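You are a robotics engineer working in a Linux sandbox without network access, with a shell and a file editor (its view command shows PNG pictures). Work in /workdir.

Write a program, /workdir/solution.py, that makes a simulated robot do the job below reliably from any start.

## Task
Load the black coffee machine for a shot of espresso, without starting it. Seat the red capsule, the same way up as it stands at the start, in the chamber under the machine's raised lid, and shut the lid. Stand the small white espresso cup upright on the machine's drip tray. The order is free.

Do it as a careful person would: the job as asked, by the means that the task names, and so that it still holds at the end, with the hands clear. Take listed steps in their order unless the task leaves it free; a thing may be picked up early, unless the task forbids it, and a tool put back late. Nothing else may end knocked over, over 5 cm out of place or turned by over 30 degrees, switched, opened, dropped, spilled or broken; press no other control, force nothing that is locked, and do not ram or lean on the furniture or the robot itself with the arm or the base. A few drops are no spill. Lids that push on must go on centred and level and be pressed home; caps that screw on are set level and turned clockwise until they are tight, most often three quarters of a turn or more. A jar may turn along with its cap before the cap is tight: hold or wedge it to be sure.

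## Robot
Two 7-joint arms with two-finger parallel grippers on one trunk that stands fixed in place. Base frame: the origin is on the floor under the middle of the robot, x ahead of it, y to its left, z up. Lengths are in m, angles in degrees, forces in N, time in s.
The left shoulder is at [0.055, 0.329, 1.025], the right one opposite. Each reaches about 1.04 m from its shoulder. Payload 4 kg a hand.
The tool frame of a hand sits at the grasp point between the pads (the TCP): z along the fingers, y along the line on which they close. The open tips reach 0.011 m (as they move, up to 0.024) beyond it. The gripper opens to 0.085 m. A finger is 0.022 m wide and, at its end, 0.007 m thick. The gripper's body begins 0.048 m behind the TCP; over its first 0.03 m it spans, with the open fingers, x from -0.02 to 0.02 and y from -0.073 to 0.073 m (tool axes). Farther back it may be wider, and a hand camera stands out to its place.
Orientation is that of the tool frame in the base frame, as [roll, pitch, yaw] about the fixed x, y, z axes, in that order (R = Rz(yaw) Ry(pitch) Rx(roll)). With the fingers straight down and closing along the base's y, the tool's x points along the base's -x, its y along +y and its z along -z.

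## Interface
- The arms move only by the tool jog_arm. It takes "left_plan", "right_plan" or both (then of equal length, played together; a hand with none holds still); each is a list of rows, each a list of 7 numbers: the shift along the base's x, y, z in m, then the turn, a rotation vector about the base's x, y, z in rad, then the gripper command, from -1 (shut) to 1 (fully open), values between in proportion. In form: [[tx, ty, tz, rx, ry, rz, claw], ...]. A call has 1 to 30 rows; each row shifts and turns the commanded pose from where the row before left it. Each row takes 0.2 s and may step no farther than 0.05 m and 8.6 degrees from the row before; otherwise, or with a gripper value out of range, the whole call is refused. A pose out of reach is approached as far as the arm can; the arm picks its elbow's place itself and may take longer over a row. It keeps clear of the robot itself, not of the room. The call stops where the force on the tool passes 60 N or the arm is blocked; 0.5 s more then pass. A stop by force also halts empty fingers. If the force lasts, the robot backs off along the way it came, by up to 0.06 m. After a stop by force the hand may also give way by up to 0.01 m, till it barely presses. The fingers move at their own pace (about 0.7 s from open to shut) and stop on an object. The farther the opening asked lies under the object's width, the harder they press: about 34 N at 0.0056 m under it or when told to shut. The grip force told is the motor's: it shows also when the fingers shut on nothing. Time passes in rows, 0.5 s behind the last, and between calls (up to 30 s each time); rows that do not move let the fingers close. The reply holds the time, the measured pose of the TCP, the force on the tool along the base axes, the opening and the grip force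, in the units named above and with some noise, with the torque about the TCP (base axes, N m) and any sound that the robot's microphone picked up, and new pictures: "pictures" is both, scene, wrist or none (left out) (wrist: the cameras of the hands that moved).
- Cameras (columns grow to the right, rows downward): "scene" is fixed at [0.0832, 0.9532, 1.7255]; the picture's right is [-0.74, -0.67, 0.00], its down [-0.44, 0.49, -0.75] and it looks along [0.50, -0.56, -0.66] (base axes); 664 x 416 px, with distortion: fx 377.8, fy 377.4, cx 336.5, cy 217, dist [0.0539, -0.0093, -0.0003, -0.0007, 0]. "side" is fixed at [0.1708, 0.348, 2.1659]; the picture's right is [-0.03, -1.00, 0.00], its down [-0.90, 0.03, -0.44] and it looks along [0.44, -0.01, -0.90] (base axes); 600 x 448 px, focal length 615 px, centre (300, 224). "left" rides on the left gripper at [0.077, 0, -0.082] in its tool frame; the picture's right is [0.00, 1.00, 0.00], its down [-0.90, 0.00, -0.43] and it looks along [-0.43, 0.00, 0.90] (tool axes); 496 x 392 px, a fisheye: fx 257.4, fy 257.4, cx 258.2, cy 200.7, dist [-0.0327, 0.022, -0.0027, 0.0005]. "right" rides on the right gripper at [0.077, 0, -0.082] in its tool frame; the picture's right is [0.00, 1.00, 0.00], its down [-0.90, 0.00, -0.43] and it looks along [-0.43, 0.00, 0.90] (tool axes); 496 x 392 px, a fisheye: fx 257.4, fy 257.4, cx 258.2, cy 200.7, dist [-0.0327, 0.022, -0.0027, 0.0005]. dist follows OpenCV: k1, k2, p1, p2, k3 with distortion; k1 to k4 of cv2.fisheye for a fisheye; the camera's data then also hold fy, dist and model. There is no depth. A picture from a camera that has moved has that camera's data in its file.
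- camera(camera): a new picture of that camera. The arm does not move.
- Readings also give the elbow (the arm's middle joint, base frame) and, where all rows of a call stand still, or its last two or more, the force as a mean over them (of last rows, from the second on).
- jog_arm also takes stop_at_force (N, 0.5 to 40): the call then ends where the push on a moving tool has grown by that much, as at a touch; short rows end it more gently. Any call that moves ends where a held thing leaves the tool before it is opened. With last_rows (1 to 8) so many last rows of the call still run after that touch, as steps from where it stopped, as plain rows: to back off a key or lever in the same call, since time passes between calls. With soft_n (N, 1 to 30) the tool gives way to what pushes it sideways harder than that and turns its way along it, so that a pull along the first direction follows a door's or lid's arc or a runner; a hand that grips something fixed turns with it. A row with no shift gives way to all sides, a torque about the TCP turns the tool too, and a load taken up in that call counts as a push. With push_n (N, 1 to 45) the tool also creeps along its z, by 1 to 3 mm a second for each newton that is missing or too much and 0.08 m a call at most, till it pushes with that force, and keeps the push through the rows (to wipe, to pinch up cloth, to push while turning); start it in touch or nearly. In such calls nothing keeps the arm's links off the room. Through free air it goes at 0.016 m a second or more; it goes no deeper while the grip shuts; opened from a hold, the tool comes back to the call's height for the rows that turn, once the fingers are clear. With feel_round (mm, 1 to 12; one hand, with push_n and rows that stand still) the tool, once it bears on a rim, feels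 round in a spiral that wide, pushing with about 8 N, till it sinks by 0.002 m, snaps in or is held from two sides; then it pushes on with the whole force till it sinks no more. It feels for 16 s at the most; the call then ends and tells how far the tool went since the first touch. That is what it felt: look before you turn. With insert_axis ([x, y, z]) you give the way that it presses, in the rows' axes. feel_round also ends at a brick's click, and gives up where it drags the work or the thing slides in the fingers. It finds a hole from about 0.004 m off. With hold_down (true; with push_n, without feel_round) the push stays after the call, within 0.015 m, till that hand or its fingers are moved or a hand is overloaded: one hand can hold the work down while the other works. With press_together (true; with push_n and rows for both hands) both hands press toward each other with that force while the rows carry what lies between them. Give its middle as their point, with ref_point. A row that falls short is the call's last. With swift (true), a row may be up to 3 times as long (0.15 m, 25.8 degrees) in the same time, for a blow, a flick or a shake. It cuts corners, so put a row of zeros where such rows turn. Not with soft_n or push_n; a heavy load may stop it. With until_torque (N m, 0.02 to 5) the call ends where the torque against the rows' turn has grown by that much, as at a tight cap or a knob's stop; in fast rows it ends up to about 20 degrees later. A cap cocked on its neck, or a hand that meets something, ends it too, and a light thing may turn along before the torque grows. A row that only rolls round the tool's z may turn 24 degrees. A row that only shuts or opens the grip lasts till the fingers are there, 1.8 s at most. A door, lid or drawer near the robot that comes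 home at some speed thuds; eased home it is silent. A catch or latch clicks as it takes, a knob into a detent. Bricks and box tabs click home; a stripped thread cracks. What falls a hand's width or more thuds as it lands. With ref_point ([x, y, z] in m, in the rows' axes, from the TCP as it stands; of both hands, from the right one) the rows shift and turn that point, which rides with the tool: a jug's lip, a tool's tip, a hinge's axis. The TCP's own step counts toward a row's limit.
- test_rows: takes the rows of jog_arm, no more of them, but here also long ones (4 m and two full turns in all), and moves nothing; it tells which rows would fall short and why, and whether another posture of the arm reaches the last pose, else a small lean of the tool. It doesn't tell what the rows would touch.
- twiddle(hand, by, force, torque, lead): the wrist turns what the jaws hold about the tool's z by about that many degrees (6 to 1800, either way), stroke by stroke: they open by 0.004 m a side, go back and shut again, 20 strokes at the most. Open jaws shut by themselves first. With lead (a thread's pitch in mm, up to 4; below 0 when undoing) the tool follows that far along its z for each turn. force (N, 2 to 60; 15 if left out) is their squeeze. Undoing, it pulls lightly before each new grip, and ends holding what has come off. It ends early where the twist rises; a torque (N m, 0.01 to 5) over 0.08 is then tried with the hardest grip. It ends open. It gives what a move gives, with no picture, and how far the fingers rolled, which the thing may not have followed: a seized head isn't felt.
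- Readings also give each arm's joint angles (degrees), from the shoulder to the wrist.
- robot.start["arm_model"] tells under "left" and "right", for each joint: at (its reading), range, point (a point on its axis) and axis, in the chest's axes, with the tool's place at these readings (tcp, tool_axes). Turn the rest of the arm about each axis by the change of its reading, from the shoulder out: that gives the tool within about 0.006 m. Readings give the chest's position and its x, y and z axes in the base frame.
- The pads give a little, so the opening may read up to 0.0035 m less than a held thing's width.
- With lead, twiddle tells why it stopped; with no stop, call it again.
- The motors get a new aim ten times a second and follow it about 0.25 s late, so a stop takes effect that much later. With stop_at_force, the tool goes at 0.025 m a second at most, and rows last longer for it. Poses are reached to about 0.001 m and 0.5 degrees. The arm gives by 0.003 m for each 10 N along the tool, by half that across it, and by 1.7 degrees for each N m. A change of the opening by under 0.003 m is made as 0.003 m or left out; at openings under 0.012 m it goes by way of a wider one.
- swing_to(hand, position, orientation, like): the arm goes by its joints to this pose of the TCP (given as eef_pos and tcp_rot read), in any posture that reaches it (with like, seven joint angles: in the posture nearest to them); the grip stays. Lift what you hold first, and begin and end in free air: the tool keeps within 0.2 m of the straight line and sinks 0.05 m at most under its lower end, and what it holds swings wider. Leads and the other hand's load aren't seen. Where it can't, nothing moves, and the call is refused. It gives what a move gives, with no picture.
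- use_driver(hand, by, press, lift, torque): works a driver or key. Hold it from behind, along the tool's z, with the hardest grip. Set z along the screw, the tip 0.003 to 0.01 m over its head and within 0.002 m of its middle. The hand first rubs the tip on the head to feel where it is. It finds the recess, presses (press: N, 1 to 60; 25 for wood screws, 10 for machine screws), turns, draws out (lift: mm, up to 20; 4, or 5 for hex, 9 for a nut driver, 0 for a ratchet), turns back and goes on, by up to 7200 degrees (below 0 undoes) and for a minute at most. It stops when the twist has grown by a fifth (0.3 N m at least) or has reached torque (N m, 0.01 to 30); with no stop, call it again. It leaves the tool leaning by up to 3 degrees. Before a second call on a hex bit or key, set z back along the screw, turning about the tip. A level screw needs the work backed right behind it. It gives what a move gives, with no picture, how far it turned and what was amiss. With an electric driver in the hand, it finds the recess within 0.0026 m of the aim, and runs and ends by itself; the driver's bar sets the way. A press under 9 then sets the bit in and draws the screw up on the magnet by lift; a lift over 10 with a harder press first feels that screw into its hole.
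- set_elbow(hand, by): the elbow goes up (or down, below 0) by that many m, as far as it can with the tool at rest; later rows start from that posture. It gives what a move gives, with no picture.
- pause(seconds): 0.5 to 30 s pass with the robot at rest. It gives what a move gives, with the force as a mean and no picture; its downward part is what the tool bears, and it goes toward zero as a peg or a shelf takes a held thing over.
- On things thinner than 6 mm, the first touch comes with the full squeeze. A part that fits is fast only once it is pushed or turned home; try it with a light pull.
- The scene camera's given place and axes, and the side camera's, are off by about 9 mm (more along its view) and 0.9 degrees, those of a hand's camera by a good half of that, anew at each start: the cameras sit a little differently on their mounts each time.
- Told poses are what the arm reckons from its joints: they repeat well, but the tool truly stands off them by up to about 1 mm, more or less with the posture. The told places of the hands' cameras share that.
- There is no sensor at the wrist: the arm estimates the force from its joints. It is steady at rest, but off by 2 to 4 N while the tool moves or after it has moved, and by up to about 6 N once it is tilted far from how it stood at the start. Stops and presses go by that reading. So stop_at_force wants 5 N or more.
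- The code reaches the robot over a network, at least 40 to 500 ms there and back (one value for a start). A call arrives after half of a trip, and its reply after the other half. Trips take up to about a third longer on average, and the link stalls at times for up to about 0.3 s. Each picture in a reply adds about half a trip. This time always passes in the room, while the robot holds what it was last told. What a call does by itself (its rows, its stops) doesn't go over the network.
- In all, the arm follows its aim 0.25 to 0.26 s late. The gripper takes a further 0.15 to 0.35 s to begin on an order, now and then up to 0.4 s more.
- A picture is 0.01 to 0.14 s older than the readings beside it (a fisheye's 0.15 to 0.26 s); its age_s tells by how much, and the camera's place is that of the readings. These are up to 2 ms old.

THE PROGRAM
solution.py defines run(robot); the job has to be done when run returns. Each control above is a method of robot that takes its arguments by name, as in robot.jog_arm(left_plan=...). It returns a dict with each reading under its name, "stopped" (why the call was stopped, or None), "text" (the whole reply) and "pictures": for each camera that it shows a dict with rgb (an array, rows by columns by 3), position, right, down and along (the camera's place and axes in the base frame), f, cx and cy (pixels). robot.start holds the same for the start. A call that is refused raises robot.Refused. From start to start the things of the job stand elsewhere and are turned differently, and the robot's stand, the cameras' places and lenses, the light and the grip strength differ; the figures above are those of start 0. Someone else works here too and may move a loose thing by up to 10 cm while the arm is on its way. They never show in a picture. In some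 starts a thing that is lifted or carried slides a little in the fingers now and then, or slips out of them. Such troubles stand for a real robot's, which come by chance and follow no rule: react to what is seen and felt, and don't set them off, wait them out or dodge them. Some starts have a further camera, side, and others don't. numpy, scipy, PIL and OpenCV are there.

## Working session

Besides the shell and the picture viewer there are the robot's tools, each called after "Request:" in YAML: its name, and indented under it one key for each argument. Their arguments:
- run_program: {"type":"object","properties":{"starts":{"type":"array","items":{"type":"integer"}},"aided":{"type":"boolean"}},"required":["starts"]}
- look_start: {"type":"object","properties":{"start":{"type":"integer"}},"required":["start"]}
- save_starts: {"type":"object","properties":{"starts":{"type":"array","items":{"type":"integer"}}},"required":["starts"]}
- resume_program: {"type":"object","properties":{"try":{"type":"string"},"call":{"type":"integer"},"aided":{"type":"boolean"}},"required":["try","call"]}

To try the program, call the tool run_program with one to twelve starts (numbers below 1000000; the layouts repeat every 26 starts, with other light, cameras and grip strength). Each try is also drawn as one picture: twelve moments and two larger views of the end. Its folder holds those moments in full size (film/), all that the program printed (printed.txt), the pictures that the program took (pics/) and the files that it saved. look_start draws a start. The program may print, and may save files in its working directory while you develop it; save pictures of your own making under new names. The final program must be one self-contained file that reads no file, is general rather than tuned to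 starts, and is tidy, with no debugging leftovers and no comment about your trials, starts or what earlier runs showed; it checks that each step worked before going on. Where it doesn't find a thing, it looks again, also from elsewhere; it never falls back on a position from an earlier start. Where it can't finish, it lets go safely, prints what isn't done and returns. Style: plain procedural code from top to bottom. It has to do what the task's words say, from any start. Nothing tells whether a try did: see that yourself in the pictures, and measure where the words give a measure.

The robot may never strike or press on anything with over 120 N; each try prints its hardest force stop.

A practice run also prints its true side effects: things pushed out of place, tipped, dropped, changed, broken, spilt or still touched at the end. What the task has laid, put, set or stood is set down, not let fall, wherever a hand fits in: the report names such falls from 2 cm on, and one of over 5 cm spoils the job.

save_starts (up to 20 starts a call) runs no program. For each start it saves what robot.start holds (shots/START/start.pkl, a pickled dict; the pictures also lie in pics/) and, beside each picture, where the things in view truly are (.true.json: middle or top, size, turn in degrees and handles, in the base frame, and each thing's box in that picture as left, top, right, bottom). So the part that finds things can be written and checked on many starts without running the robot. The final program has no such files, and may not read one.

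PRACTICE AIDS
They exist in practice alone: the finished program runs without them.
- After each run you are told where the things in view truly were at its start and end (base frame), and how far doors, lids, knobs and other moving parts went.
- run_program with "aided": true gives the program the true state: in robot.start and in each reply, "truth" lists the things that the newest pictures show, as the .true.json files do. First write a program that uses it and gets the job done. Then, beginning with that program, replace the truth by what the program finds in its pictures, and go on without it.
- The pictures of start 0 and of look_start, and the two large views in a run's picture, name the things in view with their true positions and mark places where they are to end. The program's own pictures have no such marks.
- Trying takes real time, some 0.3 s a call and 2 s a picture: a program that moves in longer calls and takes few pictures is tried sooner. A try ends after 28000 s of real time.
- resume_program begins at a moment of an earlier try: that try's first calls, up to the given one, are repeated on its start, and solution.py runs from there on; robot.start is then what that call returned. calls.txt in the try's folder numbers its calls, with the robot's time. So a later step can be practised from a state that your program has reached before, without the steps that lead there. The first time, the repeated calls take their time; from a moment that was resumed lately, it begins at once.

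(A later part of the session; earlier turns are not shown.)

```bash
cd /workdir; sed -n 330,660p dev/main.py
```

```text
    LOG('cup', foot, agree)
    if agree < 0.55:
        return None
    unmoved = last and np.linalg.norm(foot - last['place']) < 0.006
    return dict(place=foot, lean=0, azimuth=handle_azimuth(view, foot, last['azimuth'] if unmoved else None))


def leaning_capsule(lean, azimuth):
    """Points of a capsule that rests on a level surface, its top leaning toward an azimuth, its middle over the origin."""
    points = solid(*CAPSULE_PARTS) - CAPSULE[2] / 2 * UP
    points = Rotation.from_rotvec(np.radians(lean) * heading(azimuth + 90)).apply(points)
    return points - points[:, 2].min() * UP


def patch(view, mask, spots):
    """Outline of the patch in a mask that covers the most spots, or None."""
    labels = cv2.connectedComponents(mask.astype(np.uint8))[1]
    pixels = project(view, spots)
    counts = np.bincount(map_coordinates(labels, [pixels[:, 1], pixels[:, 0]], order=0), minlength=2)[1:]
    if counts.max() < 8:
        return None
    return cv2.convexHull(np.argwhere(labels == counts.argmax() + 1)[:, ::-1].astype(np.float32))


def centroid(polygon):
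    m = cv2.moments(polygon)
    return np.array([m['m10'], m['m01']]) / (m['m00'] + 1e-9)


def overlap(a, b):
    common = cv2.intersectConvexConvex(a, b)[0]
    return common / (cv2.contourArea(a) + cv2.contourArea(b) - common + 1e-9)


def find_capsule(view, last=None):
    """The red capsule with how far and which way it leans, or None. In doubt it stands, unless just seen fallen over."""
    spots = standing_spots(0.004)
    blob = patch(view, view['red'] > 0.5, spots + 0.013 * UP)
    if blob is None:
        return None
    middle = centroid(blob)
    near = spots[np.linalg.norm(project(view, spots + 0.013 * UP) - middle, axis=1).argmin()]
    slope = np.stack([project(view, near + d) - project(view, near) for d in 0.001 * np.eye(3)[:2]], 1) / 0.001
    fallen = last['lean'] if last and np.linalg.norm(last['place'] - near) < 0.015 else 0
    bonus, fits = {fallen: 0.1 if fallen else 0.04}, []
    for lean, azimuth in [(0, 0), (180, 0)] + [(LYING, a) for a in range(-180, 180, 10)]:
        points, place = leaning_capsule(lean, azimuth), near
        for _ in range(3):
            place = place + [*np.linalg.solve(slope, middle - centroid(hull(view, points + place))), 0]
        fits.append((overlap(blob, hull(view, points + place)) + bonus.get(lean, 0), place, lean, azimuth))
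    best = max(fits, key=lambda fit: fit[0])
    LOG('capsule', best, [round(f[0], 2) for f in fits[:2]], max(f[0] for f in fits[2:]))
    return dict(place=best[1], lean=best[2], azimuth=best[3]) if best[0] > 0.65 else None


def capsule_seated(view):
    """Whether the bright red in the chamber's mouth is that of a capsule which stands on the chamber's floor."""
    across = np.linspace(-MOUTH, MOUTH, 21)
    blob = patch(view, view['redness'] > 0.2, lattice(across, across, [HEAD_TOP]))
    if blob is None:
        return False
    mouth = hull(view, lattice([-MOUTH, MOUTH], [-MOUTH, MOUTH], [HEAD_TOP]))
    play = np.linspace(-0.004, 0.004, 9)
    shown = [cv2.intersectConvexConvex(mouth, hull(view, solid(CAPSULE) + foot))[1] for foot in lattice(play, play, [CHAMBER_FLOOR])]
    best = max(overlap(blob, part) for part in shown if part is not None)
    LOG('seated', best)
    return best > 0.7


def find_neighbours(view):
    """The pot and the other capsule as posts to keep clear of: x, y, radius, top."""
    posts = []
    for kind, size, step in (('white', POT, 0.005), ('teal', CAPSULE, 0.003)):
        spots = standing_spots(step)
        score = round_score(view, kind, size, spots)
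        LOG(kind, spots[score.argmax()], score.max())
        if score.max() > 0.1:
            posts.append((*spots[score.argmax(), :2], max(size[:2]) + 0.002, COUNTER + size[2]))
    return posts


# ---------------------------------------------------------------- moving

def tool(s):
    """Place and axes of the working hand in the base frame."""
    reading, hand = s['reading'], s['hand']
    return np.array(reading[hand + '_eef_pos']), Rotation.from_euler('xyz', reading[hand + '_tcp_rot'], degrees=True).as_matrix()


def here(s):
    """The hand's pose, its azimuth counted on from the last one so that the wrist is never wound round."""
    (origin, turn), (point, axes) = frame(s['machine']), tool(s)
    last = s['azimuth'][s['hand']]
    azimuth = last + wrap(np.degrees(np.arctan2(axes[0, 1], -axes[1, 1])) - last)
    tilt = np.degrees(np.arctan2(axes[:, 2] @ heading(azimuth), -axes[2, 2]))
    return pose(turn.T @ (point - origin), azimuth - s['machine'][2], tilt)


def between(path, step, angle):
    poses = []
    for a, b in zip(path, path[1:]):
        count = int(max(np.linalg.norm((b - a)[:3]) / step, np.linalg.norm((b - a)[3:]) / angle)) + 1
        poses += list(np.linspace(a, b, count + 1)[1:])
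    return poses


def rows_along(s, path, step, angle):
    (origin, turn), (point, axes) = frame(s['machine']), tool(s)
    rows = []
    for q in between([here(s), *path], step, angle):
        next_point, next_axes = origin + turn @ q[:3], turn @ hand_axes(*q[3:])
        rows.append([*(next_point - point), *Rotation.from_matrix(next_axes @ axes.T).as_rotvec()])
        point, axes = next_point, next_axes
    return rows


def plan_argument(s, rows):
    return {s['hand'] + '_plan': [[float(x) for x in (*row, s['opening'] / 0.0425 - 1)] for row in rows]}


def jog(s, rows, **stops):
    s['reading'] = s['robot'].jog_arm(**plan_argument(s, rows), **stops)
    s['azimuth'][s['hand']] = here(s)[3] + s['machine'][2]
    s['click'] |= 'heard: click' in s['reading']['text']
    s['lost'] |= 'left the tool' in s['reading']['text']
    return not s['reading']['stopped']


def move(s, path, step=0.03, **stops):
    """Follows a path of poses. Tells whether the hand arrived."""
    rows = rows_along(s, path, step, 6) + ([] if stops else [np.zeros(6)])
    if not all(jog(s, rows[i:i + 26], **stops) for i in range(0, len(rows), 26)):
        return False
    error = here(s) - path[-1]
    return np.linalg.norm(error[:3]) < 0.005 and np.linalg.norm(error[3:]) < 3


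def reachable(s, path):
    rows = rows_along(s, path, 0.4, 60)
    return len(rows) <= 30 and 'fall short' not in s['robot'].test_rows(**plan_argument(s, rows))['text']


def grip(s, opening):
    if opening != s['opening']:
        s['opening'] = opening
        jog(s, np.zeros((3, 6)))
    s['lost'] = False


def holding(s):
    return not s['lost'] and s['reading'][s['hand'] + '_finger_gap'] > s['opening'] + 0.001


def set_down(s, goal):
    """Lowers what is held till it touches. Tells whether that was at the goal's height."""
    for force in (5, 9):
        move(s, [shifted(goal, -0.008 * UP)], 0.002, stop_at_force=force)
        if here(s)[2] < goal[2] + 0.003:
            return True
    return False


def look(s):
    return placed(prepare(s['robot'].camera(camera=s['hand'])['pictures'][s['hand']]), s['machine'], s['mount'])


def hand_balls(opening):
    """Balls in the tool's frame that cover the fingers, the gripper, its camera and the wrist."""
    y = opening / 2
    side = np.array([[0, y + .003, .008, .009], [0, y + .003, -.008, .009], [0, y + .012, -.026, .015], [0, y + .012, -.045, .018],
                     [0, .048, -.066, .02], [0, .017, -.068, .02], [.065, .024, -.154, .023]])
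    middle = [[-.043, 0, -.091, .017], [-.043, 0, -.104, .017], [.082, 0, -.094, .019], [0, 0, -.125, .04]]
    return np.vstack([side, side * [1, -1, 1, 1], middle, lattice([0], [0], np.arange(-.16, -.33, -.03), [.046])])


def posts(s, without=None):
    """Everything known to stand on the counter: x, y, radius, top."""
    known = list(s['neighbours'])
    if s['cup'] and without != 'cup':
        foot = s['cup']['place']
        known += [(*foot[:2], CUP[1], foot[2] + CUP[2]), (*(foot + 0.05 * heading(s['cup']['azimuth']))[:2], 0.017, foot[2] + 0.05)]
    if s['capsule'] and without != 'capsule':
        known.append((*s['capsule']['place'][:2], 0.021, s['capsule']['place'][2] + (0.036 if s['capsule']['lean'] else CAPSULE[2])))
    return known


def clearance(path, balls, standing):
    centres = np.vstack([q[:3] + balls[:, :3] @ hand_axes(*q[3:]).T for q in path])
    outside = np.maximum(KEEP_OUT[:, ::2] - centres[:, None], centres[:, None] - KEEP_OUT[:, 1::2])
    room = np.linalg.norm(np.maximum(outside, 0), axis=2).min(1)
    for x, y, radius, top in standing:
        outside = [np.hypot(centres[:, 0] - x, centres[:, 1] - y) - radius, centres[:, 2] - top]
        room = np.minimum(room, np.linalg.norm(np.maximum(outside, 0), axis=0))
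    return (room - np.tile(balls[:, 3], len(path))).min()


def route(a, b, balls, standing):
    """A clear way from pose a to pose b: straight, or else drawn back from the machine and higher. Or None."""
    ways = [[]]
    for back, rise in ((0, 0), (0, .02), (-.17, 0), (-.17, .02), (-.22, 0), (-.22, .02), (0, .06), (-.22, .06), (-.28, 0), (-.3, .15)):
        over = [np.r_[q[:2], max(a[2], b[2]) + rise, q[3:]] for q in (a, b)]
        drawn = [np.r_[min(q[0], back), q[1:]] for q in over]
        ways += [[over[0], *drawn, over[1]], [np.r_[drawn[0][0], a[1:]], *drawn, over[1]]]
    margin = min(0.015, clearance([a, b], balls, standing) - 0.001)
    for way in ways:
        way = [q for q, before in zip([*way, b], [a, *way]) if np.abs(q - before).max() > 1e-6] or [b]
        if clearance(between([a, *way], 0.015, 8), balls, standing) > margin:
            return way
    return None


def travel(s, goal):
    """Takes the empty hand to a pose high in free air, changing the arm's posture if that is needed."""
    way = route(here(s), goal, hand_balls(s['opening']), posts(s))
    if way is None:
        return False
    if move(s, way):
        return True
    if s['reading']['stopped'] or here(s)[0] > -0.28 or here(s)[2] < 1.15:
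        return False
    origin, turn = frame(s['machine'])
    try:
        s['reading'] = s['robot'].swing_to(hand=s['hand'], position=(origin + turn @ goal[:3]).tolist(),
                                           orientation=Rotation.from_matrix(turn @ hand_axes(*goal[3:])).as_euler('xyz', degrees=True).tolist())
    except s['robot'].Refused:
        return False
    s['azimuth'][s['hand']] = goal[3] + s['machine'][2]
    return not s['reading']['stopped']


def shoulder(s):
    origin, turn = frame(s['machine'])
    start = s['robot'].start
    return turn.T @ (np.add(start['arm_model'][s['hand']]['point'][1], start['chest position']) - origin)


def reach_azimuth(s, point):
    """The direction from the working arm's shoulder to a point."""
    way = point - shoulder(s)
    return np.degrees(np.arctan2(way[1], way[0]))


def stretch(s, q):
    """How far a pose puts the wrist from the shoulder."""
    return np.linalg.norm(q[:3] - 0.31 * hand_axes(*q[3:])[:, 2] - shoulder(s))


def awkwardness(s, q):
    """A cost for a grasp that turns the hand far from the arm's line, folds the elbow tightly or has failed before."""
    turn = abs(q[3] - 0.6 * reach_azimuth(s, q[:3]))
    failures = sum((np.abs(q - other) < [0.04, 0.04, 0.04, 25, 10]).all() for other in s['failed'])
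    return turn + 6 * max(0, turn - 45) * (q[4] > 45) + 3000 * max(0, 0.28 - stretch(s, q)) + 200 * failures


# ---------------------------------------------------------------- step 1: the machine

def raise_hand(s, hand, machine):
    """Makes a hand the working one and turns its camera to the front, after sending the other one back."""
    if s['hand'] not in (None, hand):
        origin, turn = frame(s['machine'])
        rest = turn.T @ (s['robot'].start[s['hand'] + '_eef_pos'] - origin)
        move(s, [pose([*rest[:2], 1.21], here(s)[3], 0)])
    s.update(hand=hand, machine=np.array(machine, float), mount=np.zeros(6))
    s['front'] = 0.45 * reach_azimuth(s, np.zeros(3))
    q = here(s)
    return move(s, [pose([*q[:2], 1.2], (q[3] + s['front']) / 2, q[4]), pose([*q[:2], 1.21], s['front'], q[4])])


def measure_machine(s, guess):
    """Looks at the machine with the nearer hand, and fits its place and the camera's mount together."""
    if not (raise_hand(s, 'left' if guess[1] > 0 else 'right', guess) and travel(s, pose([-0.3, 0, 1.22], s['front'], 55))):
        return False
    view = look(s)
    s['machine'], score = search_machine(view, guess, [0.11, 0.11, 16])
    LOG('confirm', s['machine'], score)
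    if score < 0.1:
        return False
    jobs = []
    for turn in (-15, 10, None):
        point, axes = tool(s)
        in_tool = dict(view, position=axes.T @ (view['position'] - point), **{k: axes.T @ view[k] for k in ('right', 'down', 'along')})
        jobs += [(view, 'mouth'), (view, 'tray'), (in_tool, 'left pad'), (in_tool, 'right pad')]
        fit, agree = fit_edges(jobs, np.r_[s['machine'], np.zeros(6)], np.r_[0.05, 0.05, 20, MOUNT_SPREAD], 18)
        LOG('machine', fit, agree, len(jobs))
        if agree < 15 * len(jobs):
            return False
        s['machine'], s['mount'] = fit[:3], fit[3:]
        s['front'] = 0.45 * reach_azimuth(s, np.zeros(3))
        if turn is not None:
            if not move(s, [pose(1.19 * UP - 0.12 * heading(s['front'] + turn), s['front'] + turn, 60)]):
                return False
            view = look(s)
    return True


def find_machine(s):
    """Takes a first guess from a fixed camera or, failing that, from a raised hand's."""
    robot = s['robot']
    for camera in ('scene', 'side', 'left', 'right'):
        if camera not in robot.start['pictures']:
            continue
        if camera in ('left', 'right'):
            raise_hand(s, camera, [0, 0, 0])
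            move(s, [pose([0.38, 0.3 if camera == 'left' else -0.3, 1.25], 0, 55)])
        guess, score = search_machine(prepare(robot.camera(camera=camera)['pictures'][camera]), [0.72, 0, 0], [0.42, 0.9, 80])
        LOG('guess', camera, guess, score)
        if score > 0.12 and measure_machine(s, guess):
            return True
    return False


# ---------------------------------------------------------------- picking up

def look_for(s, name):
    return (find_cup if name == 'cup' else find_capsule)(look(s), s[name])


def survey(s, name):
    """Looks over the counter, from further places if the thing wanted doesn't show."""
    grip(s, OPENING['cup'])
    for i, (x, y, turn, tilt) in enumerate(((-.36, -.06, 0, 45), (-.33, .14, 0, 35), (-.33, -.24, 0, 35), (-.22, .14, -20, 45), (-.22, -.26, 10, 45))):
        if not travel(s, pose([x, y, 1.21], s['front'] + turn, tilt)):
            continue
        if i == 0:
            view = look(s)
            s.update(neighbours=find_neighbours(view), cup=find_cup(view, s['cup']), capsule=find_capsule(view))
        else:
            s[name] = look_for(s, name)
        if s[name]:
            return True
    return False
```

```bash
cd /workdir; sed -n 660,1000p dev/main.py; cat dev/build.sh; cat dev/x5.py; cat dev/d.sh
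```

```text
    return False


def first_workable(s, name, options):
    """The best of the (cost, grasp, ending, last) options whose whole way is clear and within reach, or None."""
    thing, others, empty, rated = s[name], posts(s, name), hand_balls(OPENING[name]), []
    parts = [(0.03 * UP, 0.031), (0.028 * UP + 0.045 * heading(thing['azimuth']), 0.023)] if name == 'cup' else [(0.014 * UP, 0.018)]
    for cost, grasp, ending, last in options:
        hover = shifted(grasp, 0.05 * UP - 0.02 * np.sin(np.radians(grasp[4])) * heading(grasp[3]))
        load = [[*((thing['place'] + part - grasp[:3]) @ hand_axes(*grasp[3:])), radius] for part, radius in parts]
        balls = np.vstack([hand_balls(SQUEEZE[name] + 0.006), load])
        room = clearance([grasp, hover], empty, others)
        if min(room, clearance(ending[:1], balls, others)) > 0.003 and max(stretch(s, hover), stretch(s, ending[0])) < 0.725:
            rated.append((cost + awkwardness(s, grasp) + 2000 * max(0, 0.02 - room), grasp, hover, balls, ending, last))
    for _, grasp, hover, balls, ending, last in sorted(rated, key=lambda option: option[0])[:40]:
        lifted = shifted(grasp, 0.04 * UP)
        way, carry = route(here(s), hover, empty, posts(s)), route(lifted, ending[0], balls, others)
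        if way and carry and reachable(s, [*way, grasp, lifted, *carry, *ending[1:]]):
            return dict(way=way, hover=hover, grasp=grasp, lifted=lifted, carry=carry + ending[1:-1], goal=ending[-1], last=last, balls=balls)
    return None


def free_spots(s, name):
    """Open places on the counter in front of the machine."""
    spots = lattice([-0.16, -0.21], [0.06, 0.11, -0.18, -0.25], [COUNTER])
    return [p for p in spots if all(np.hypot(p[0] - x, p[1] - y) > radius + 0.07 for x, y, radius, _ in posts(s, name))]


def changed(before, after):
    return (np.linalg.norm(after['place'] - before['place']) > 0.006 or after['lean'] != before['lean']
            or abs(wrap(after['azimuth'] - before['azimuth'])) > (21 if after['lean'] else 9))


def pick_up(s, name, plan):
    """Grips and lifts a thing, looking again on the way in case it has been moved. Gives the plan followed, or None."""
    grip(s, OPENING[name])
    for _ in range(5):
        job, before = plan(s), s[name]
        LOG('plan', name, before, job and (job['grasp'], job['goal'], job['last']))
        if job is None:
            return None
        if not move(s, job['way']):
            s['failed'].append(job['grasp'])
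            return None
        s[name] = look_for(s, name)
        if s[name] is None:
            return None
        if changed(before, s[name]):
            continue
        job['grasp'] = shifted(job['grasp'], s[name]['place'] - before['place'])
        arrived = move(s, [job['grasp']], 0.005, stop_at_force=9)
        seen = look_for(s, name)
        if arrived and seen and np.linalg.norm(seen['place'] - s[name]['place']) < 0.004:
            grip(s, SQUEEZE[name])
            if holding(s) and move(s, [job['lifted']], 0.01) and holding(s):
                s[name] = None
                return job
            let_go(s, name, job)
            return None
        s['failed'].append(job['grasp'])
        move(s, [job['hover']], 0.012)
        s[name] = seen or look_for(s, name)
        if s[name] is None:
            return None
    return None


def let_go(s, name, job):
    """Stands what is still in the hand back where it was taken from, and opens."""
    if not holding(s):
        print(f'The {name} is not in the hand; looking for it again.')
        return
    s['failed'].append(job['grasp'])
    move(s, route(here(s), job['lifted'], job['balls'], posts(s, name)) or [*job['carry'][::-1], job['lifted']], 0.02)
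    release(s, name, job['grasp'])


def release(s, name, goal):
    set_down(s, goal)
    grip(s, OPENING[name])
    move(s, [shifted(here(s), 0.05 * UP)], 0.012)


def bring(s, name, plan, finish):
    """One try at taking a thing to its place, or to a spot from which it can be taken there."""
    job = pick_up(s, name, plan)
    if job is None:
        return False
    if not (move(s, job['carry'], 0.018) and holding(s)):
        let_go(s, name, job)
    elif job['last']:
        return finish(s, job)
    else:
        release(s, name, job['goal'])
    return False


# ---------------------------------------------------------------- step 2: the capsule

def capsule_grasp(foot, azimuth):
    """The fingertips reach far down the cone, leaving free only the part that is to enter the mouth."""
    return tip_pose(foot + 0.002 * heading(azimuth) + 0.0092 * UP, azimuth, CAPSULE_TILT)


def plan_capsule(s):
    """A standing capsule goes to the chamber. One that has fallen over is first righted, and one that is hemmed in moved into the open."""
    place, lean, towards = (s['capsule'][key] for key in ('place', 'lean', 'azimuth'))
    flange = place + leaning_capsule(lean, towards)[:60].mean(0)
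    axis = np.cos(np.radians(lean)) * UP + np.sin(np.radians(lean)) * heading(towards)
    direct, holds = [], []
    if lean == 0:
        goal = capsule_grasp((HEAD_TOP - 0.009) * UP, s['front'])
        for cost, x, y in ((0, -0.13, 0.04), (100, min(place[0], -0.13), place[1])):  # Where it is raised to the chamber's height.
            ending = [shifted(goal, way) for way in ([x, y, -0.165], [x + 0.01, y, 0.02], [-0.05, 0, 0.023], [0, 0, 0])]
            direct += [(cost, capsule_grasp(place, azimuth), ending, True) for azimuth in range(-90, 91, 10)]

    # A hold: its cost, a point on the capsule's axis, where that lies on the pads, the hand's azimuth, its tilt before and after.
    edge, tip, face = [-0.011, 0, 0.013], [0, 0, 0.023], [0, 0, 0.015]
    if lean == LYING:
        for azimuth in towards + np.array([-360, 0, 360]):
            holds += [(0, 0.008, edge, azimuth, -10, 63), (15, 0.008, edge, azimuth, 5, 66), (30, 0.008, edge, azimuth, 15, 70),
                      (0, 0.009, tip, azimuth + 180, 60, -10), (15, 0.009, tip, azimuth + 180, 66, 6)]
    for azimuth in range(-90, 91, 15):
        if lean == 0:
            holds += [(300, 0.009, tip, azimuth, tilt, tilt) for tilt in (0, 20)]
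        elif lean == LYING:
            askew = abs((towards - azimuth + 45) % 90 - 45)
            holds += [(300 + 4 * askew, 0.011, face, azimuth, tilt, tilt) for tilt in (25, 55)]
        else:
            holds += [(0, 0, face, azimuth, *tilts) for tilts in ((60, 8), (8, 63))]
    staged = []
    for spot in free_spots(s, 'capsule'):
        helps = np.linalg.norm(spot - shoulder(s)) < 0.66 and np.linalg.norm(spot - place) > 0.04
        for cost, along, on_pads, azimuth, tilt, final_tilt in holds:
            point, turned = flange + along * axis, tilt != final_tilt
            grasp = pose(point - hand_axes(azimuth, tilt) @ on_pads, azimuth, tilt)
            goal = pose(spot + (0.018 if turned else point[2] - place[2]) * UP - hand_axes(s['front'], final_tilt) @ on_pads, s['front'], final_tilt)
            if (turned or helps) and abs(azimuth) < (250 if tilt <= 5 else 100):
                staged.append((cost, grasp, [shifted(goal, 0.05 * UP), shifted(goal, 0.01 * UP), goal], False))
    return first_workable(s, 'capsule', direct) or first_workable(s, 'capsule', staged)


def held_capsule(s, view):
    """The capsule's foot as seen from the TCP, or None if it no longer sits well in the fingers."""
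    q = here(s)
    expected = q[:3] - capsule_grasp(np.zeros(3), q[3])[:3]
    foot, agree = fit_round(view, view['redness'], solid(CAPSULE), expected, [0.003, 0.002, 0.008], (12, 4, 3))
    LOG('held capsule', foot - expected, agree)
    return foot - q[:3] if holding(s) and agree > 0.3 and (np.abs(foot - expected) < [0.007, 0.007, 0.016]).all() else None


def lower_into_chamber(s, goal):
    """Centres the capsule over the mouth by sight and lowers it till the fingertips are just over the head."""
    view = look(s)
    fit, agree = fit_edges([(view, 'mouth')], np.r_[s['machine'], s['mount']], np.r_[0.005, 0.005, 1e-3, np.full(6, 1e-6)], 8)
    LOG('mouth', fit[:3] - s['machine'], agree)
    if agree >= 20:
        s['machine'] = fit[:3]
    offset = held_capsule(s, placed(view, s['machine'], s['mount']))
    for nudge in ([0, 0], [0, 0], [0.002, 0], [-0.002, 0], [0, 0.002], [0, -0.002]):
        if offset is None or not move(s, [np.r_[-offset[:2], goal[2] + 0.021, goal[3:]]], 0.01):
            return False
        offset = held_capsule(s, look(s))
        if offset is None:
            return False
        aim = np.r_[nudge - offset[:2], goal[2:]]
        move(s, [shifted(aim, 0.017 * UP), aim], 0.002, stop_at_force=6)
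        if here(s)[2] < goal[2] + 0.003:
            return holding(s)
    return False


def seat_capsule(s, job):
    """From in front of the chamber: puts the capsule in, lets go and checks."""
    before = here(s)
    if not lower_into_chamber(s, job['goal']):
        move(s, [np.r_[here(s)[:2], before[2:]], *job['carry'][:-4:-1]], 0.015)
        let_go(s, 'capsule', job)
        return False
    grip(s, 0.045)
    move(s, [shifted(here(s), 0.015 * UP), shifted(before, -0.02 * heading(before[3]))], 0.012)
    return capsule_seated(look(s))


def capsule_in_chamber(s):
    """Looks into the chamber from two sides."""
    for turn in (-15, 10):
        if travel(s, pose(1.19 * UP - 0.1 * heading(s['front'] + turn), s['front'] + turn, 57)) and capsule_seated(look(s)):
            return True
    return False


def load_capsule(s):
    for _ in range(8):
        if not survey(s, 'capsule'):
            return capsule_in_chamber(s)
        if not plan_capsule(s):
            return False
        if bring(s, 'capsule', plan_capsule, seat_capsule):
            return True
    return False


# ---------------------------------------------------------------- step 3: the cup

def cup_grasp(foot, azimuth, tilt):
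    return pose(foot - 0.003 * heading(azimuth) + 0.055 * UP, azimuth, tilt)


def cup_goal(handle):
    """Under the spout, or as near to it as the handle allows."""
    return np.array([min(-0.01, 0.037 - 0.068 * np.cos(np.radians(handle))), 0, TRAY_TOP])


def cup_on_tray(cup):
    return bool(cup) and cup['place'][2] > TRAY_TOP - 0.003 and -0.032 < cup['place'][0] < 0.01 and abs(cup['place'][1]) < 0.015


def plan_cup(s):
    """The fingers go round the body with the handle before or behind them. A steep grip serves to move the cup into the open."""
    foot, handle = s['cup']['place'], s['cup']['azimuth']
    options = []
    for twist in (-45, -35, -20, -10, 10, 20, 35, 45, 150, 160, 170, 180, -170, -160, -150):
        azimuth = wrap(handle - twist)
        entry = float(np.clip(np.sign(twist) * 48 - twist, -12, 12)) if abs(twist) < 90 else 0.0
        goal = cup_grasp(cup_goal(entry + twist), entry, CUP_TILT)
        if abs(azimuth) < 100:
            options.append((60 * (abs(twist) < 30), cup_grasp(foot, azimuth, CUP_TILT), [shifted(goal, [-0.11, 0, 0.015]), goal], True))
        for spot in free_spots(s, 'cup')[:3] if abs(twist) < 90 and abs(azimuth) < 130 else []:
            goal = cup_grasp(spot, np.sign(twist) * 40 - twist, 25)
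            options.append((130, cup_grasp(foot, azimuth, 25), [shifted(goal, 0.04 * UP), shifted(goal, 0.01 * UP), goal], False))
    return first_workable(s, 'cup', options)


def stand_cup(s, job):
    """From in front of the tray: sees how the cup sits in the fingers, stands it on the tray and checks."""
    view, before, azimuth = look(s), here(s), job['goal'][3]
    expected = before[:3] - cup_grasp(np.zeros(3), azimuth, CUP_TILT)[:3]
    foot, agree = fit_round(view, view['blue'], solid(CUP), expected, [0.01, 0.01, 0.01], (16, 6, 3))
    LOG('held cup', foot - expected, agree)
    goal = shifted(job['goal'], expected - foot)
    if not (agree > 0.35 and np.linalg.norm(foot - expected) < 0.015 and move(s, [shifted(goal, [-0.09, 0, 0.014]), shifted(goal, 0.012 * UP)], 0.005, stop_at_force=10)
            and holding(s) and set_down(s, goal)):
        move(s, [before], 0.012)
        let_go(s, 'cup', job)
        return False
    grip(s, 0.078)
    move(s, [shifted(here(s), 0.012 * UP - 0.03 * heading(azimuth)), shifted(before, 0.03 * UP)], 0.012)
    s['cup'] = find_cup(look(s))
    return cup_on_tray(s['cup'])


def place_cup(s):
    for _ in range(5):
        if not survey(s, 'cup'):
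            return False
        if cup_on_tray(s['cup']) or bring(s, 'cup', plan_cup, stand_cup):
            return True
    return False


# ---------------------------------------------------------------- step 4: the lid

def lid_pose(s, angle):
    """The shut fingertips on the lid's tab, with the lid at an angle. High up, the hand lies flatter to stay under the cupboard."""
    tab = HINGE + 0.109 * np.array([-np.cos(np.radians(angle)), 0, np.sin(np.radians(angle))])
    return tip_pose(tab, s['front'], np.interp(angle, [10, 60], [48, 66]))


def feel_lid(s):
    """Touches the tab from above. Gives how far it stands over its height when latched."""
    latched = shifted(lid_pose(s, 0), (SHUT_TAB_TOP - HINGE[2]) * UP)
    move(s, [shifted(latched, 0.014 * UP)], 0.005, stop_at_force=12)
    move(s, [shifted(latched, -0.015 * UP)], 0.002, stop_at_force=8)
    LOG('lid', here(s)[2] - latched[2], s['click'])
    return here(s)[2] - latched[2]


def press_lid(s):
    """Presses ever harder till the catch clicks, then takes the whole push back."""
    pushes = 0
    while pushes < 18 and not s['click'] and s['reading'][s['hand'] + '_ft_force'][2] < 51:
        pushes += 1
        if not jog(s, [[0, 0, -0.002, 0, 0, 0]] * 2 + [np.zeros(6)] * 2):
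            pushes = 0
            break
    jog(s, [[0, 0, 0.004, 0, 0, 0]] * (pushes + 3) + [np.zeros(6)])


def shut_lid(s):
    grip(s, 0)
    above = [tip_pose([x, 0, 1.275], s['front'], 66) for x in (-0.07, 0.034)]
    arc = [lid_pose(s, angle) for angle in range(75, 9, -5)]
    if not (move(s, above[:1], 0.02) and move(s, above[1:], 0.015)):
        return False
    s['click'] = False
    move(s, arc, 0.007)
    height = resting = feel_lid(s)
    for _ in range(3):
        if height > 0.012 or (s['click'] and height < max(0.002, resting - 0.003)):
            break
        clicked, s['click'] = s['click'], False
        press_lid(s)
        s['click'] |= clicked
        height = feel_lid(s)
    move(s, [shifted(here(s), 0.03 * UP), pose([-0.15, 0, 1.21], s['front'], 48)], 0.015)
    return height < (max(0.0035, resting - 0.003) if s['click'] else 0.002)


# ---------------------------------------------------------------- the job

def run(robot):
    wrists = {hand: robot.start['arm_model'][hand] for hand in ('left', 'right')}
    s = dict(robot=robot, reading=robot.start, hand=None, opening=OPENING['cup'], click=False, lost=False,
             failed=[], neighbours=[], cup=None, capsule=None,
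             azimuth={hand: 180 * np.sign(arm['at'][6] * arm['axis'][6][2]) for hand, arm in wrists.items()})
    if not find_machine(s):
        print('Not done: the coffee machine was not found, and nothing was moved.')
        return
    seated = load_capsule(s)
    place_cup(s)
    seated = seated or load_capsule(s)  # The cup may have been in the way.
    shut = seated and shut_lid(s)
    stood = place_cup(s)  # A last look, with the hand drawn back.
    left = [text for done, text in ((stood, 'the cup does not stand on the tray'), (seated, 'the capsule is not seated'),
                                    (shut, 'the lid is not shut')) if not done]
    print('Not done: ' + '; '.join(left) + '.' if left else 'Done: cup on the tray, capsule seated, lid shut.')
#!/bin/bash
cd /workdir
if [ "$1" = final ]; then grep -v '^ *LOG(' dev/main.py > solution.py; else cat dev/main.py dev/tail.py $@ > solution.py; fi
python3 -m py_compile solution.py && wc -l solution.py


def red_truth(s):
    o, M = frame(s['machine'])
    for t in s['robot'].camera(camera=s['hand'])['truth']:
        if t['name'] == 'coffee capsule':
            p = M.T @ (np.array(t['centre']) - o)
            if np.linalg.norm(p[:2] - [-.176, -.06]) > .01: return np.round(p, 3), t['tilt']


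def run(robot):
    """Lays the capsule on its side at random places, gently, then lets the program recover."""
    rng = np.random.default_rng(int(robot.start['left_eef_pos'][0] * 1e4 + robot.start['pictures']['scene']['rgb'].sum()))
    s = dict(robot=robot, reading=robot.start, hand=None, opening=0.085, click=False, lost=False, neighbours=[], cup=None, capsule=None, failed=[],
             azimuth={hand: 180 * np.sign(arm['at'][6] * arm['axis'][6][2]) for hand, arm in robot.start['arm_model'].items()})
    try:
        find_machine(s)
        fails, cupped = 0, False
        for k in range(18):
            if not survey(s, 'capsule'): LOG('DROP gone', red_truth(s)); return
            LOG('DROP seen', s['capsule'], red_truth(s))
            if not plan_capsule(s):
                LOG('DROP no plan', s['capsule'], cupped)
                if cupped: return
                cupped = True; LOG('DROP cup', place_cup(s)); continue
            job = pick_up(s, 'capsule', plan_capsule)
            if job is None:
                fails += 1; LOG('DROP pick failed')
                if fails > 3: return
            elif job['last']:
                for _ in range(300):
                    q = np.r_[rng.uniform(-.21, -.09), rng.uniform(-.02, .11) if rng.random() < .7 else rng.uniform(-.25, -.15), 0.96, s['front'] + rng.uniform(-170, 170), rng.choice([-15, -8])]
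                    path = [shifted(here(s), .03 * UP), shifted(q, .05 * UP), shifted(q, .005 * UP)]
                    if stretch(s, path[1]) < .715 and clearance(between(path, .02, 10), job['balls'], posts(s, 'capsule')) > .003 and reachable(s, path): break
                else: LOG('DROP nowhere'); return
                move(s, path, .02); release(s, 'capsule', q)
                LOG('DROP from', here(s), '->', red_truth(s), round(q[3]))
            else:
                ok = move(s, job['carry'], .018)
                if ok and holding(s): release(s, 'capsule', job['goal'])
                else: let_go(s, 'capsule', job)
                LOG('DROP stood', ok, red_truth(s))
    finally: pickle.dump(_pics, open('pics.pkl', 'wb'))
cd /workdir; for r in $(ls runs | tail -$1); do echo $r; grep '^DROP\|unreach\|^plan\|move False' runs/$r/log.txt | grep -v 'True)$\|DROP seen\|changed by' | sed -E 's/(\.[0-9]{3})[0-9]/\1/g; s/place=|lean=|azimuth=//g; s/from \[.*\] ->/->/' | cut -c1-135| uniq -c -w 13 | cut -c5- ; done
```

Request:
run_program:
  starts: [1,14,23,4]
  aided: true

```text
start 1: the program ran to its end; ended at 123 s after 78 calls; force stops 0; side effects: coffee capsule is still touched; picture: runs/027_start1/film.png
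truly, at the start (base frame, m): coffee capsule middle [0.8, -0.276, 0.933], turned -109.0 degrees; capsule chamber top [0.849, -0.453, 1.11], turned -45.0 degrees; capsule lid middle [0.874, -0.478, 1.195], turned to 62.0 degrees (shut 0.0, open 80.0); espresso cup middle [0.571, -0.556, 0.949], turned -52.0 degrees; coffee machine drip tray top [0.843, -0.447, 0.936], turned -45.0 degrees; coffee capsule middle [0.682, -0.371, 0.933], turned -45.0 degrees; hob power key middle [0.374, -0.65, 0.926], slid to -0.0 (shut 0.0, open 0.002); oven mode dial middle [0.374, -0.565, 0.82], turned to 0.0 degrees (shut 0.0, open 270.0); hob minus key middle [0.346, -0.678, 0.926], slid to -0.0 (shut 0.0, open 0.002); hob plus key middle [0.317, -0.706, 0.926], slid to -0.0 (shut 0.0, open 0.002); used capsule pot middle [0.739, -0.534, 0.995], turned -45.0 degrees
truly, at the end (base frame, m): coffee capsule middle [0.58, -0.486, 0.938], turned 91.0 degrees; capsule chamber top [0.849, -0.453, 1.11], turned -45.0 degrees; capsule lid middle [0.874, -0.478, 1.195], turned to 62.0 degrees (shut 0.0, open 80.0); espresso cup middle [0.57, -0.564, 0.949], turned -56.0 degrees; coffee machine drip tray top [0.843, -0.447, 0.936], turned -45.0 degrees; coffee capsule middle [0.682, -0.371, 0.933], turned -45.0 degrees; used capsule pot middle [0.739, -0.534, 0.995], turned -45.0 degrees; oven mode dial middle [0.374, -0.565, 0.82], turned to 0.0 degrees (shut 0.0, open 270.0); hob power key middle [0.374, -0.65, 0.926], slid to -0.0 (shut 0.0, open 0.002); kitchen roll holder middle [0.799, -0.658, 1.057], turned -45.0 degrees; kitchen roll middle [0.799, -0.658, 1.04], turned -45.0 degrees; hob minus key middle [0.346, -0.678, 0.926], slid to -0.0 (shut 0.0, open 0.002); hob plus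 key middle [0.317, -0.706, 0.926], slid to -0.0 (shut 0.0, open 0.002); capsule coffee machine middle [0.928, -0.532, 1.03], turned -135.0 degrees; coffee key middle [0.919, -0.523, 1.137], slid to -0.0 (shut 0.0, open 0.002); hob one zone key middle [0.275, -0.749, 0.926], slid to -0.0 (shut 0.0, open 0.002)
truly, parts that move: capsule lid turns from 0 (shut) to 80 (open) degrees: 62 at the start, 62 to 62 on the way, 62 at the end; hob power key slides from 0 (shut) to 2 (open) mm: -0 at the start, -0 to -0 on the way, -0 at the end; oven mode dial turns from 0 (shut) to 270 (open) degrees: 0 at the start, 0 to 0 on the way, 0 at the end; hob minus key slides from 0 (shut) to 2 (open) mm: -0 at the start, -0 to -0 on the way, -0 at the end; hob plus key slides from 0 (shut) to 2 (open) mm: -0 at the start, -0 to -0 on the way, -0 at the end; microwave power dial turns from 0 (shut) to 180 (open) degrees: 180 at the start, 180 to 180 on the way, 180 at the end; microwave timer dial turns from 0 (shut) to 300 (open) degrees: -0 at the start, -0 to -0 on the way, -0 at the end; coffee key slides from 0 (shut) to 2 (open) mm: -0 at the start, -0 to -0 on the way, -0 at the end
The capsule is not in the hand; looking for it again.
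The capsule is not in the hand; looking for it again.
The capsule is not in the hand; looking for it again.
The capsule is not in the hand; looking for it again.

start 14: the program ran to its end; ended at 568 s after 362 calls; force stops 0; side effects: none; picture: runs/027_start14/film.png
truly, at the start (base frame, m): coffee capsule middle [0.703, -0.109, 0.933], turned -145.0 degrees; capsule chamber top [0.849, -0.312, 1.11], turned -45.0 degrees; capsule lid middle [0.874, -0.337, 1.195], turned to 62.0 degrees (shut 0.0, open 80.0); espresso cup middle [0.574, -0.314, 0.949], turned -28.0 degrees; coffee machine drip tray top [0.843, -0.305, 0.936], turned -45.0 degrees; hob power key middle [0.374, -0.508, 0.926], slid to -0.0 (shut 0.0, open 0.002); hob minus key middle [0.346, -0.537, 0.926], slid to -0.0 (shut 0.0, open 0.002); hob plus key middle [0.317, -0.565, 0.926], slid to -0.0 (shut 0.0, open 0.002); oven mode dial middle [0.374, -0.423, 0.82], turned to 0.0 degrees (shut 0.0, open 270.0); hob one zone key middle [0.275, -0.607, 0.926], slid to -0.0 (shut 0.0, open 0.002); coffee capsule middle [0.682, -0.23, 0.933], turned -45.0 degrees; hob two zone key middle [0.247, -0.636, 0.926], slid to -0.0 (shut 0.0, open 0.002); used capsule pot middle [0.739, -0.392, 0.995], turned -45.0 degrees; hob three zone key middle [0.218, -0.664, 0.926], slid to -0.0 (shut 0.0, open 0.002); hob four zone key middle [0.19, -0.692, 0.926], slid to -0.0 (shut 0.0, open 0.002)
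truly, at the end (base frame, m): coffee capsule middle [0.619, -0.303, 0.936], turned 111.0 degrees; capsule chamber top [0.849, -0.312, 1.11], turned -45.0 degrees; capsule lid middle [0.874, -0.337, 1.195], turned to 62.0 degrees (shut 0.0, open 80.0); espresso cup middle [0.857, -0.304, 0.965], turned 2.0 degrees; coffee machine drip tray top [0.843, -0.305, 0.936], turned -45.0 degrees; coffee capsule middle [0.682, -0.23, 0.933], turned -45.0 degrees; used capsule pot middle [0.739, -0.392, 0.995], turned -45.0 degrees; kitchen roll middle [0.799, -0.516, 1.04], turned -45.0 degrees; kitchen roll holder middle [0.799, -0.516, 1.057], turned -45.0 degrees; oven mode dial middle [0.374, -0.423, 0.82], turned to 0.0 degrees (shut 0.0, open 270.0); capsule coffee machine middle [0.928, -0.391, 1.03], turned -135.0 degrees; coffee key middle [0.919, -0.382, 1.136], slid to -0.0 (shut 0.0, open 0.002); spatula middle [0.849, -0.616, 1.082], turned -180.0 degrees; slotted spoon middle [0.81, -0.658, 1.067], turned -90.0 degrees; utensil pot middle [0.849, -0.658, 1.01], turned -45.0 degrees; microwave timer dial middle [0.981, -0.095, 1.017], turned to -0.0 degrees (shut 0.0, open 300.0)
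truly, parts that move: capsule lid turns from 0 (shut) to 80 (open) degrees: 62 at the start, 62 to 62 on the way, 62 at the end; hob power key slides from 0 (shut) to 2 (open) mm: -0 at the start, -0 to -0 on the way, -0 at the end; hob minus key slides from 0 (shut) to 2 (open) mm: -0 at the start, -0 to -0 on the way, -0 at the end; hob plus key slides from 0 (shut) to 2 (open) mm: -0 at the start, -0 to -0 on the way, -0 at the end; oven mode dial turns from 0 (shut) to 270 (open) degrees: 0 at the start, 0 to 0 on the way, 0 at the end; hob one zone key slides from 0 (shut) to 2 (open) mm: -0 at the start, -0 to -0 on the way, -0 at the end; hob two zone key slides from 0 (shut) to 2 (open) mm: -0 at the start, -0 to -0 on the way, -0 at the end; hob three zone key slides from 0 (shut) to 2 (open) mm: -0 at the start, -0 to -0 on the way, -0 at the end

start 23: the program ran to its end; ended at 305 s after 192 calls; force stops 0; side effects: none; picture: runs/027_start23/film.png
truly, at the start (base frame, m): coffee capsule middle [0.867, -0.109, 0.933], turned -163.0 degrees; capsule chamber top [0.849, -0.312, 1.11], turned -45.0 degrees; capsule lid middle [0.874, -0.337, 1.195], turned to 62.0 degrees (shut 0.0, open 80.0); espresso cup middle [0.628, -0.303, 0.949], turned 72.0 degrees; coffee machine drip tray top [0.843, -0.305, 0.936], turned -45.0 degrees; hob power key middle [0.374, -0.508, 0.926], slid to -0.0 (shut 0.0, open 0.002); hob minus key middle [0.346, -0.537, 0.926], slid to -0.0 (shut 0.0, open 0.002); hob plus key middle [0.317, -0.565, 0.926], slid to -0.0 (shut 0.0, open 0.002); oven mode dial middle [0.374, -0.423, 0.82], turned to 0.0 degrees (shut 0.0, open 270.0); hob one zone key middle [0.275, -0.607, 0.926], slid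 to -0.0 (shut 0.0, open 0.002); coffee capsule middle [0.682, -0.23, 0.933], turned -45.0 degrees; hob two zone key middle [0.247, -0.636, 0.926], slid to -0.0 (shut 0.0, open 0.002); used capsule pot middle [0.739, -0.392, 0.995], turned -45.0 degrees; hob three zone key middle [0.218, -0.664, 0.926], slid to -0.0 (shut 0.0, open 0.002); hob four zone key middle [0.19, -0.692, 0.926], slid to -0.0 (shut 0.0, open 0.002)
truly, at the end (base frame, m): coffee capsule middle [0.557, -0.326, 0.936], turned -43.0 degrees; capsule chamber top [0.849, -0.312, 1.11], turned -45.0 degrees; capsule lid middle [0.874, -0.337, 1.195], turned to 62.0 degrees (shut 0.0, open 80.0); espresso cup middle [0.631, -0.299, 0.949], turned 80.0 degrees; coffee machine drip tray top [0.843, -0.305, 0.936], turned -45.0 degrees; coffee capsule middle [0.682, -0.23, 0.933], turned -45.0 degrees; used capsule pot middle [0.739, -0.392, 0.995], turned -45.0 degrees; hob power key middle [0.374, -0.508, 0.926], slid to -0.0 (shut 0.0, open 0.002); oven mode dial middle [0.374, -0.423, 0.82], turned to 0.0 degrees (shut 0.0, open 270.0); hob minus key middle [0.346, -0.537, 0.926], slid to -0.0 (shut 0.0, open 0.002); kitchen roll middle [0.799, -0.516, 1.04], turned -45.0 degrees; kitchen roll holder middle [0.799, -0.516, 1.057], turned -45.0 degrees; capsule coffee machine middle [0.928, -0.391, 1.03], turned -135.0 degrees; coffee key middle [0.919, -0.382, 1.137], slid to -0.0 (shut 0.0, open 0.002); hob two zone key middle [0.247, -0.636, 0.926], slid to -0.0 (shut 0.0, open 0.002); spatula middle [0.849, -0.616, 1.082], turned -180.0 degrees
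truly, parts that move: capsule lid turns from 0 (shut) to 80 (open) degrees: 62 at the start, 62 to 62 on the way, 62 at the end; hob power key slides from 0 (shut) to 2 (open) mm: -0 at the start, -0 to -0 on the way, -0 at the end; hob minus key slides from 0 (shut) to 2 (open) mm: -0 at the start, -0 to -0 on the way, -0 at the end; hob plus key slides from 0 (shut) to 2 (open) mm: -0 at the start, -0 to -0 on the way, -0 at the end; oven mode dial turns from 0 (shut) to 270 (open) degrees: 0 at the start, 0 to 0 on the way, 0 at the end; hob one zone key slides from 0 (shut) to 2 (open) mm: -0 at the start, -0 to -0 on the way, -0 at the end; hob two zone key slides from 0 (shut) to 2 (open) mm: -0 at the start, -0 to -0 on the way, -0 at the end; hob three zone key slides from 0 (shut) to 2 (open) mm: -0 at the start, -0 to -0 on the way, -0 at the end

start 4: the program ran to its end; ended at 687 s after 374 calls; force stops 0; side effects: none; picture: runs/027_start4/film.png
truly, at the start (base frame, m): coffee capsule middle [0.568, 0.402, 0.933], turned -13.0 degrees; capsule chamber top [0.821, 0.33, 1.11], turned 0.0 degrees; capsule lid middle [0.857, 0.33, 1.195], turned to 62.0 degrees (shut 0.0, open 80.0); espresso cup middle [0.603, 0.156, 0.949], turned -28.0 degrees; coffee machine drip tray top [0.812, 0.33, 0.936], turned 0.0 degrees; hob two zone key middle [0.624, -0.325, 0.926], slid to -0.0 (shut 0.0, open 0.002); hob three zone key middle [0.624, -0.365, 0.926], slid to -0.0 (shut 0.0, open 0.002); hob one zone key middle [0.624, -0.285, 0.926], slid to -0.0 (shut 0.0, open 0.002); hob four zone key middle [0.624, -0.405, 0.926], slid to -0.0 (shut 0.0, open 0.002); hob plus key middle [0.624, -0.225, 0.926], slid to -0.0 (shut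 0.0, open 0.002); coffee capsule middle [0.645, 0.27, 0.933], turned 0.0 degrees; hob minus key middle [0.624, -0.185, 0.926], slid to -0.0 (shut 0.0, open 0.002); oven temperature dial middle [0.564, -0.425, 0.82], turned to 0.0 degrees (shut 0.0, open 260.0); hob power key middle [0.624, -0.145, 0.926], slid to -0.0 (shut 0.0, open 0.002); oven mode dial middle [0.564, -0.085, 0.82], turned to 0.0 degrees (shut 0.0, open 270.0)
truly, at the end (base frame, m): coffee capsule middle [0.661, 0.389, 0.933], turned -8.0 degrees; capsule chamber top [0.821, 0.33, 1.11], turned 0.0 degrees; capsule lid middle [0.857, 0.33, 1.195], turned to 62.0 degrees (shut 0.0, open 80.0); espresso cup middle [0.603, 0.156, 0.949], turned -28.0 degrees; coffee machine drip tray top [0.812, 0.33, 0.936], turned 0.0 degrees; coffee capsule middle [0.645, 0.27, 0.933], turned 0.0 degrees; microwave timer dial middle [0.76, 0.576, 1.017], turned to -0.0 degrees (shut 0.0, open 300.0); microwave power dial middle [0.76, 0.576, 1.114], turned to 180.0 degrees (shut 0.0, open 180.0); used capsule pot middle [0.8, 0.195, 0.995], turned 0.0 degrees; capsule coffee machine middle [0.933, 0.33, 1.03], turned -90.0 degrees; coffee key middle [0.92, 0.33, 1.137], slid to -0.0 (shut 0.0, open 0.002); hob two zone key middle [0.624, -0.325, 0.926], slid to -0.0 (shut 0.0, open 0.002); hob three zone key middle [0.624, -0.365, 0.926], slid to -0.0 (shut 0.0, open 0.002); hob one zone key middle [0.624, -0.285, 0.926], slid to -0.0 (shut 0.0, open 0.002); hob four zone key middle [0.624, -0.405, 0.926], slid to -0.0 (shut 0.0, open 0.002); hob plus key middle [0.624, -0.225, 0.926], slid to -0.0 (shut 0.0, open 0.002)
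truly, parts that move: capsule lid turns from 0 (shut) to 80 (open) degrees: 62 at the start, 62 to 62 on the way, 62 at the end; hob two zone key slides from 0 (shut) to 2 (open) mm: -0 at the start, -0 to -0 on the way, -0 at the end; hob three zone key slides from 0 (shut) to 2 (open) mm: -0 at the start, -0 to -0 on the way, -0 at the end; hob one zone key slides from 0 (shut) to 2 (open) mm: -0 at the start, -0 to -0 on the way, -0 at the end; hob four zone key slides from 0 (shut) to 2 (open) mm: -0 at the start, -0 to -0 on the way, -0 at the end; hob plus key slides from 0 (shut) to 2 (open) mm: -0 at the start, -0 to -0 on the way, -0 at the end; hob minus key slides from 0 (shut) to 2 (open) mm: -0 at the start, -0 to -0 on the way, -0 at the end; oven temperature dial turns from 0 (shut) to 260 (open) degrees: 0 at the start, 0 to 0 on the way, 0 at the end
```

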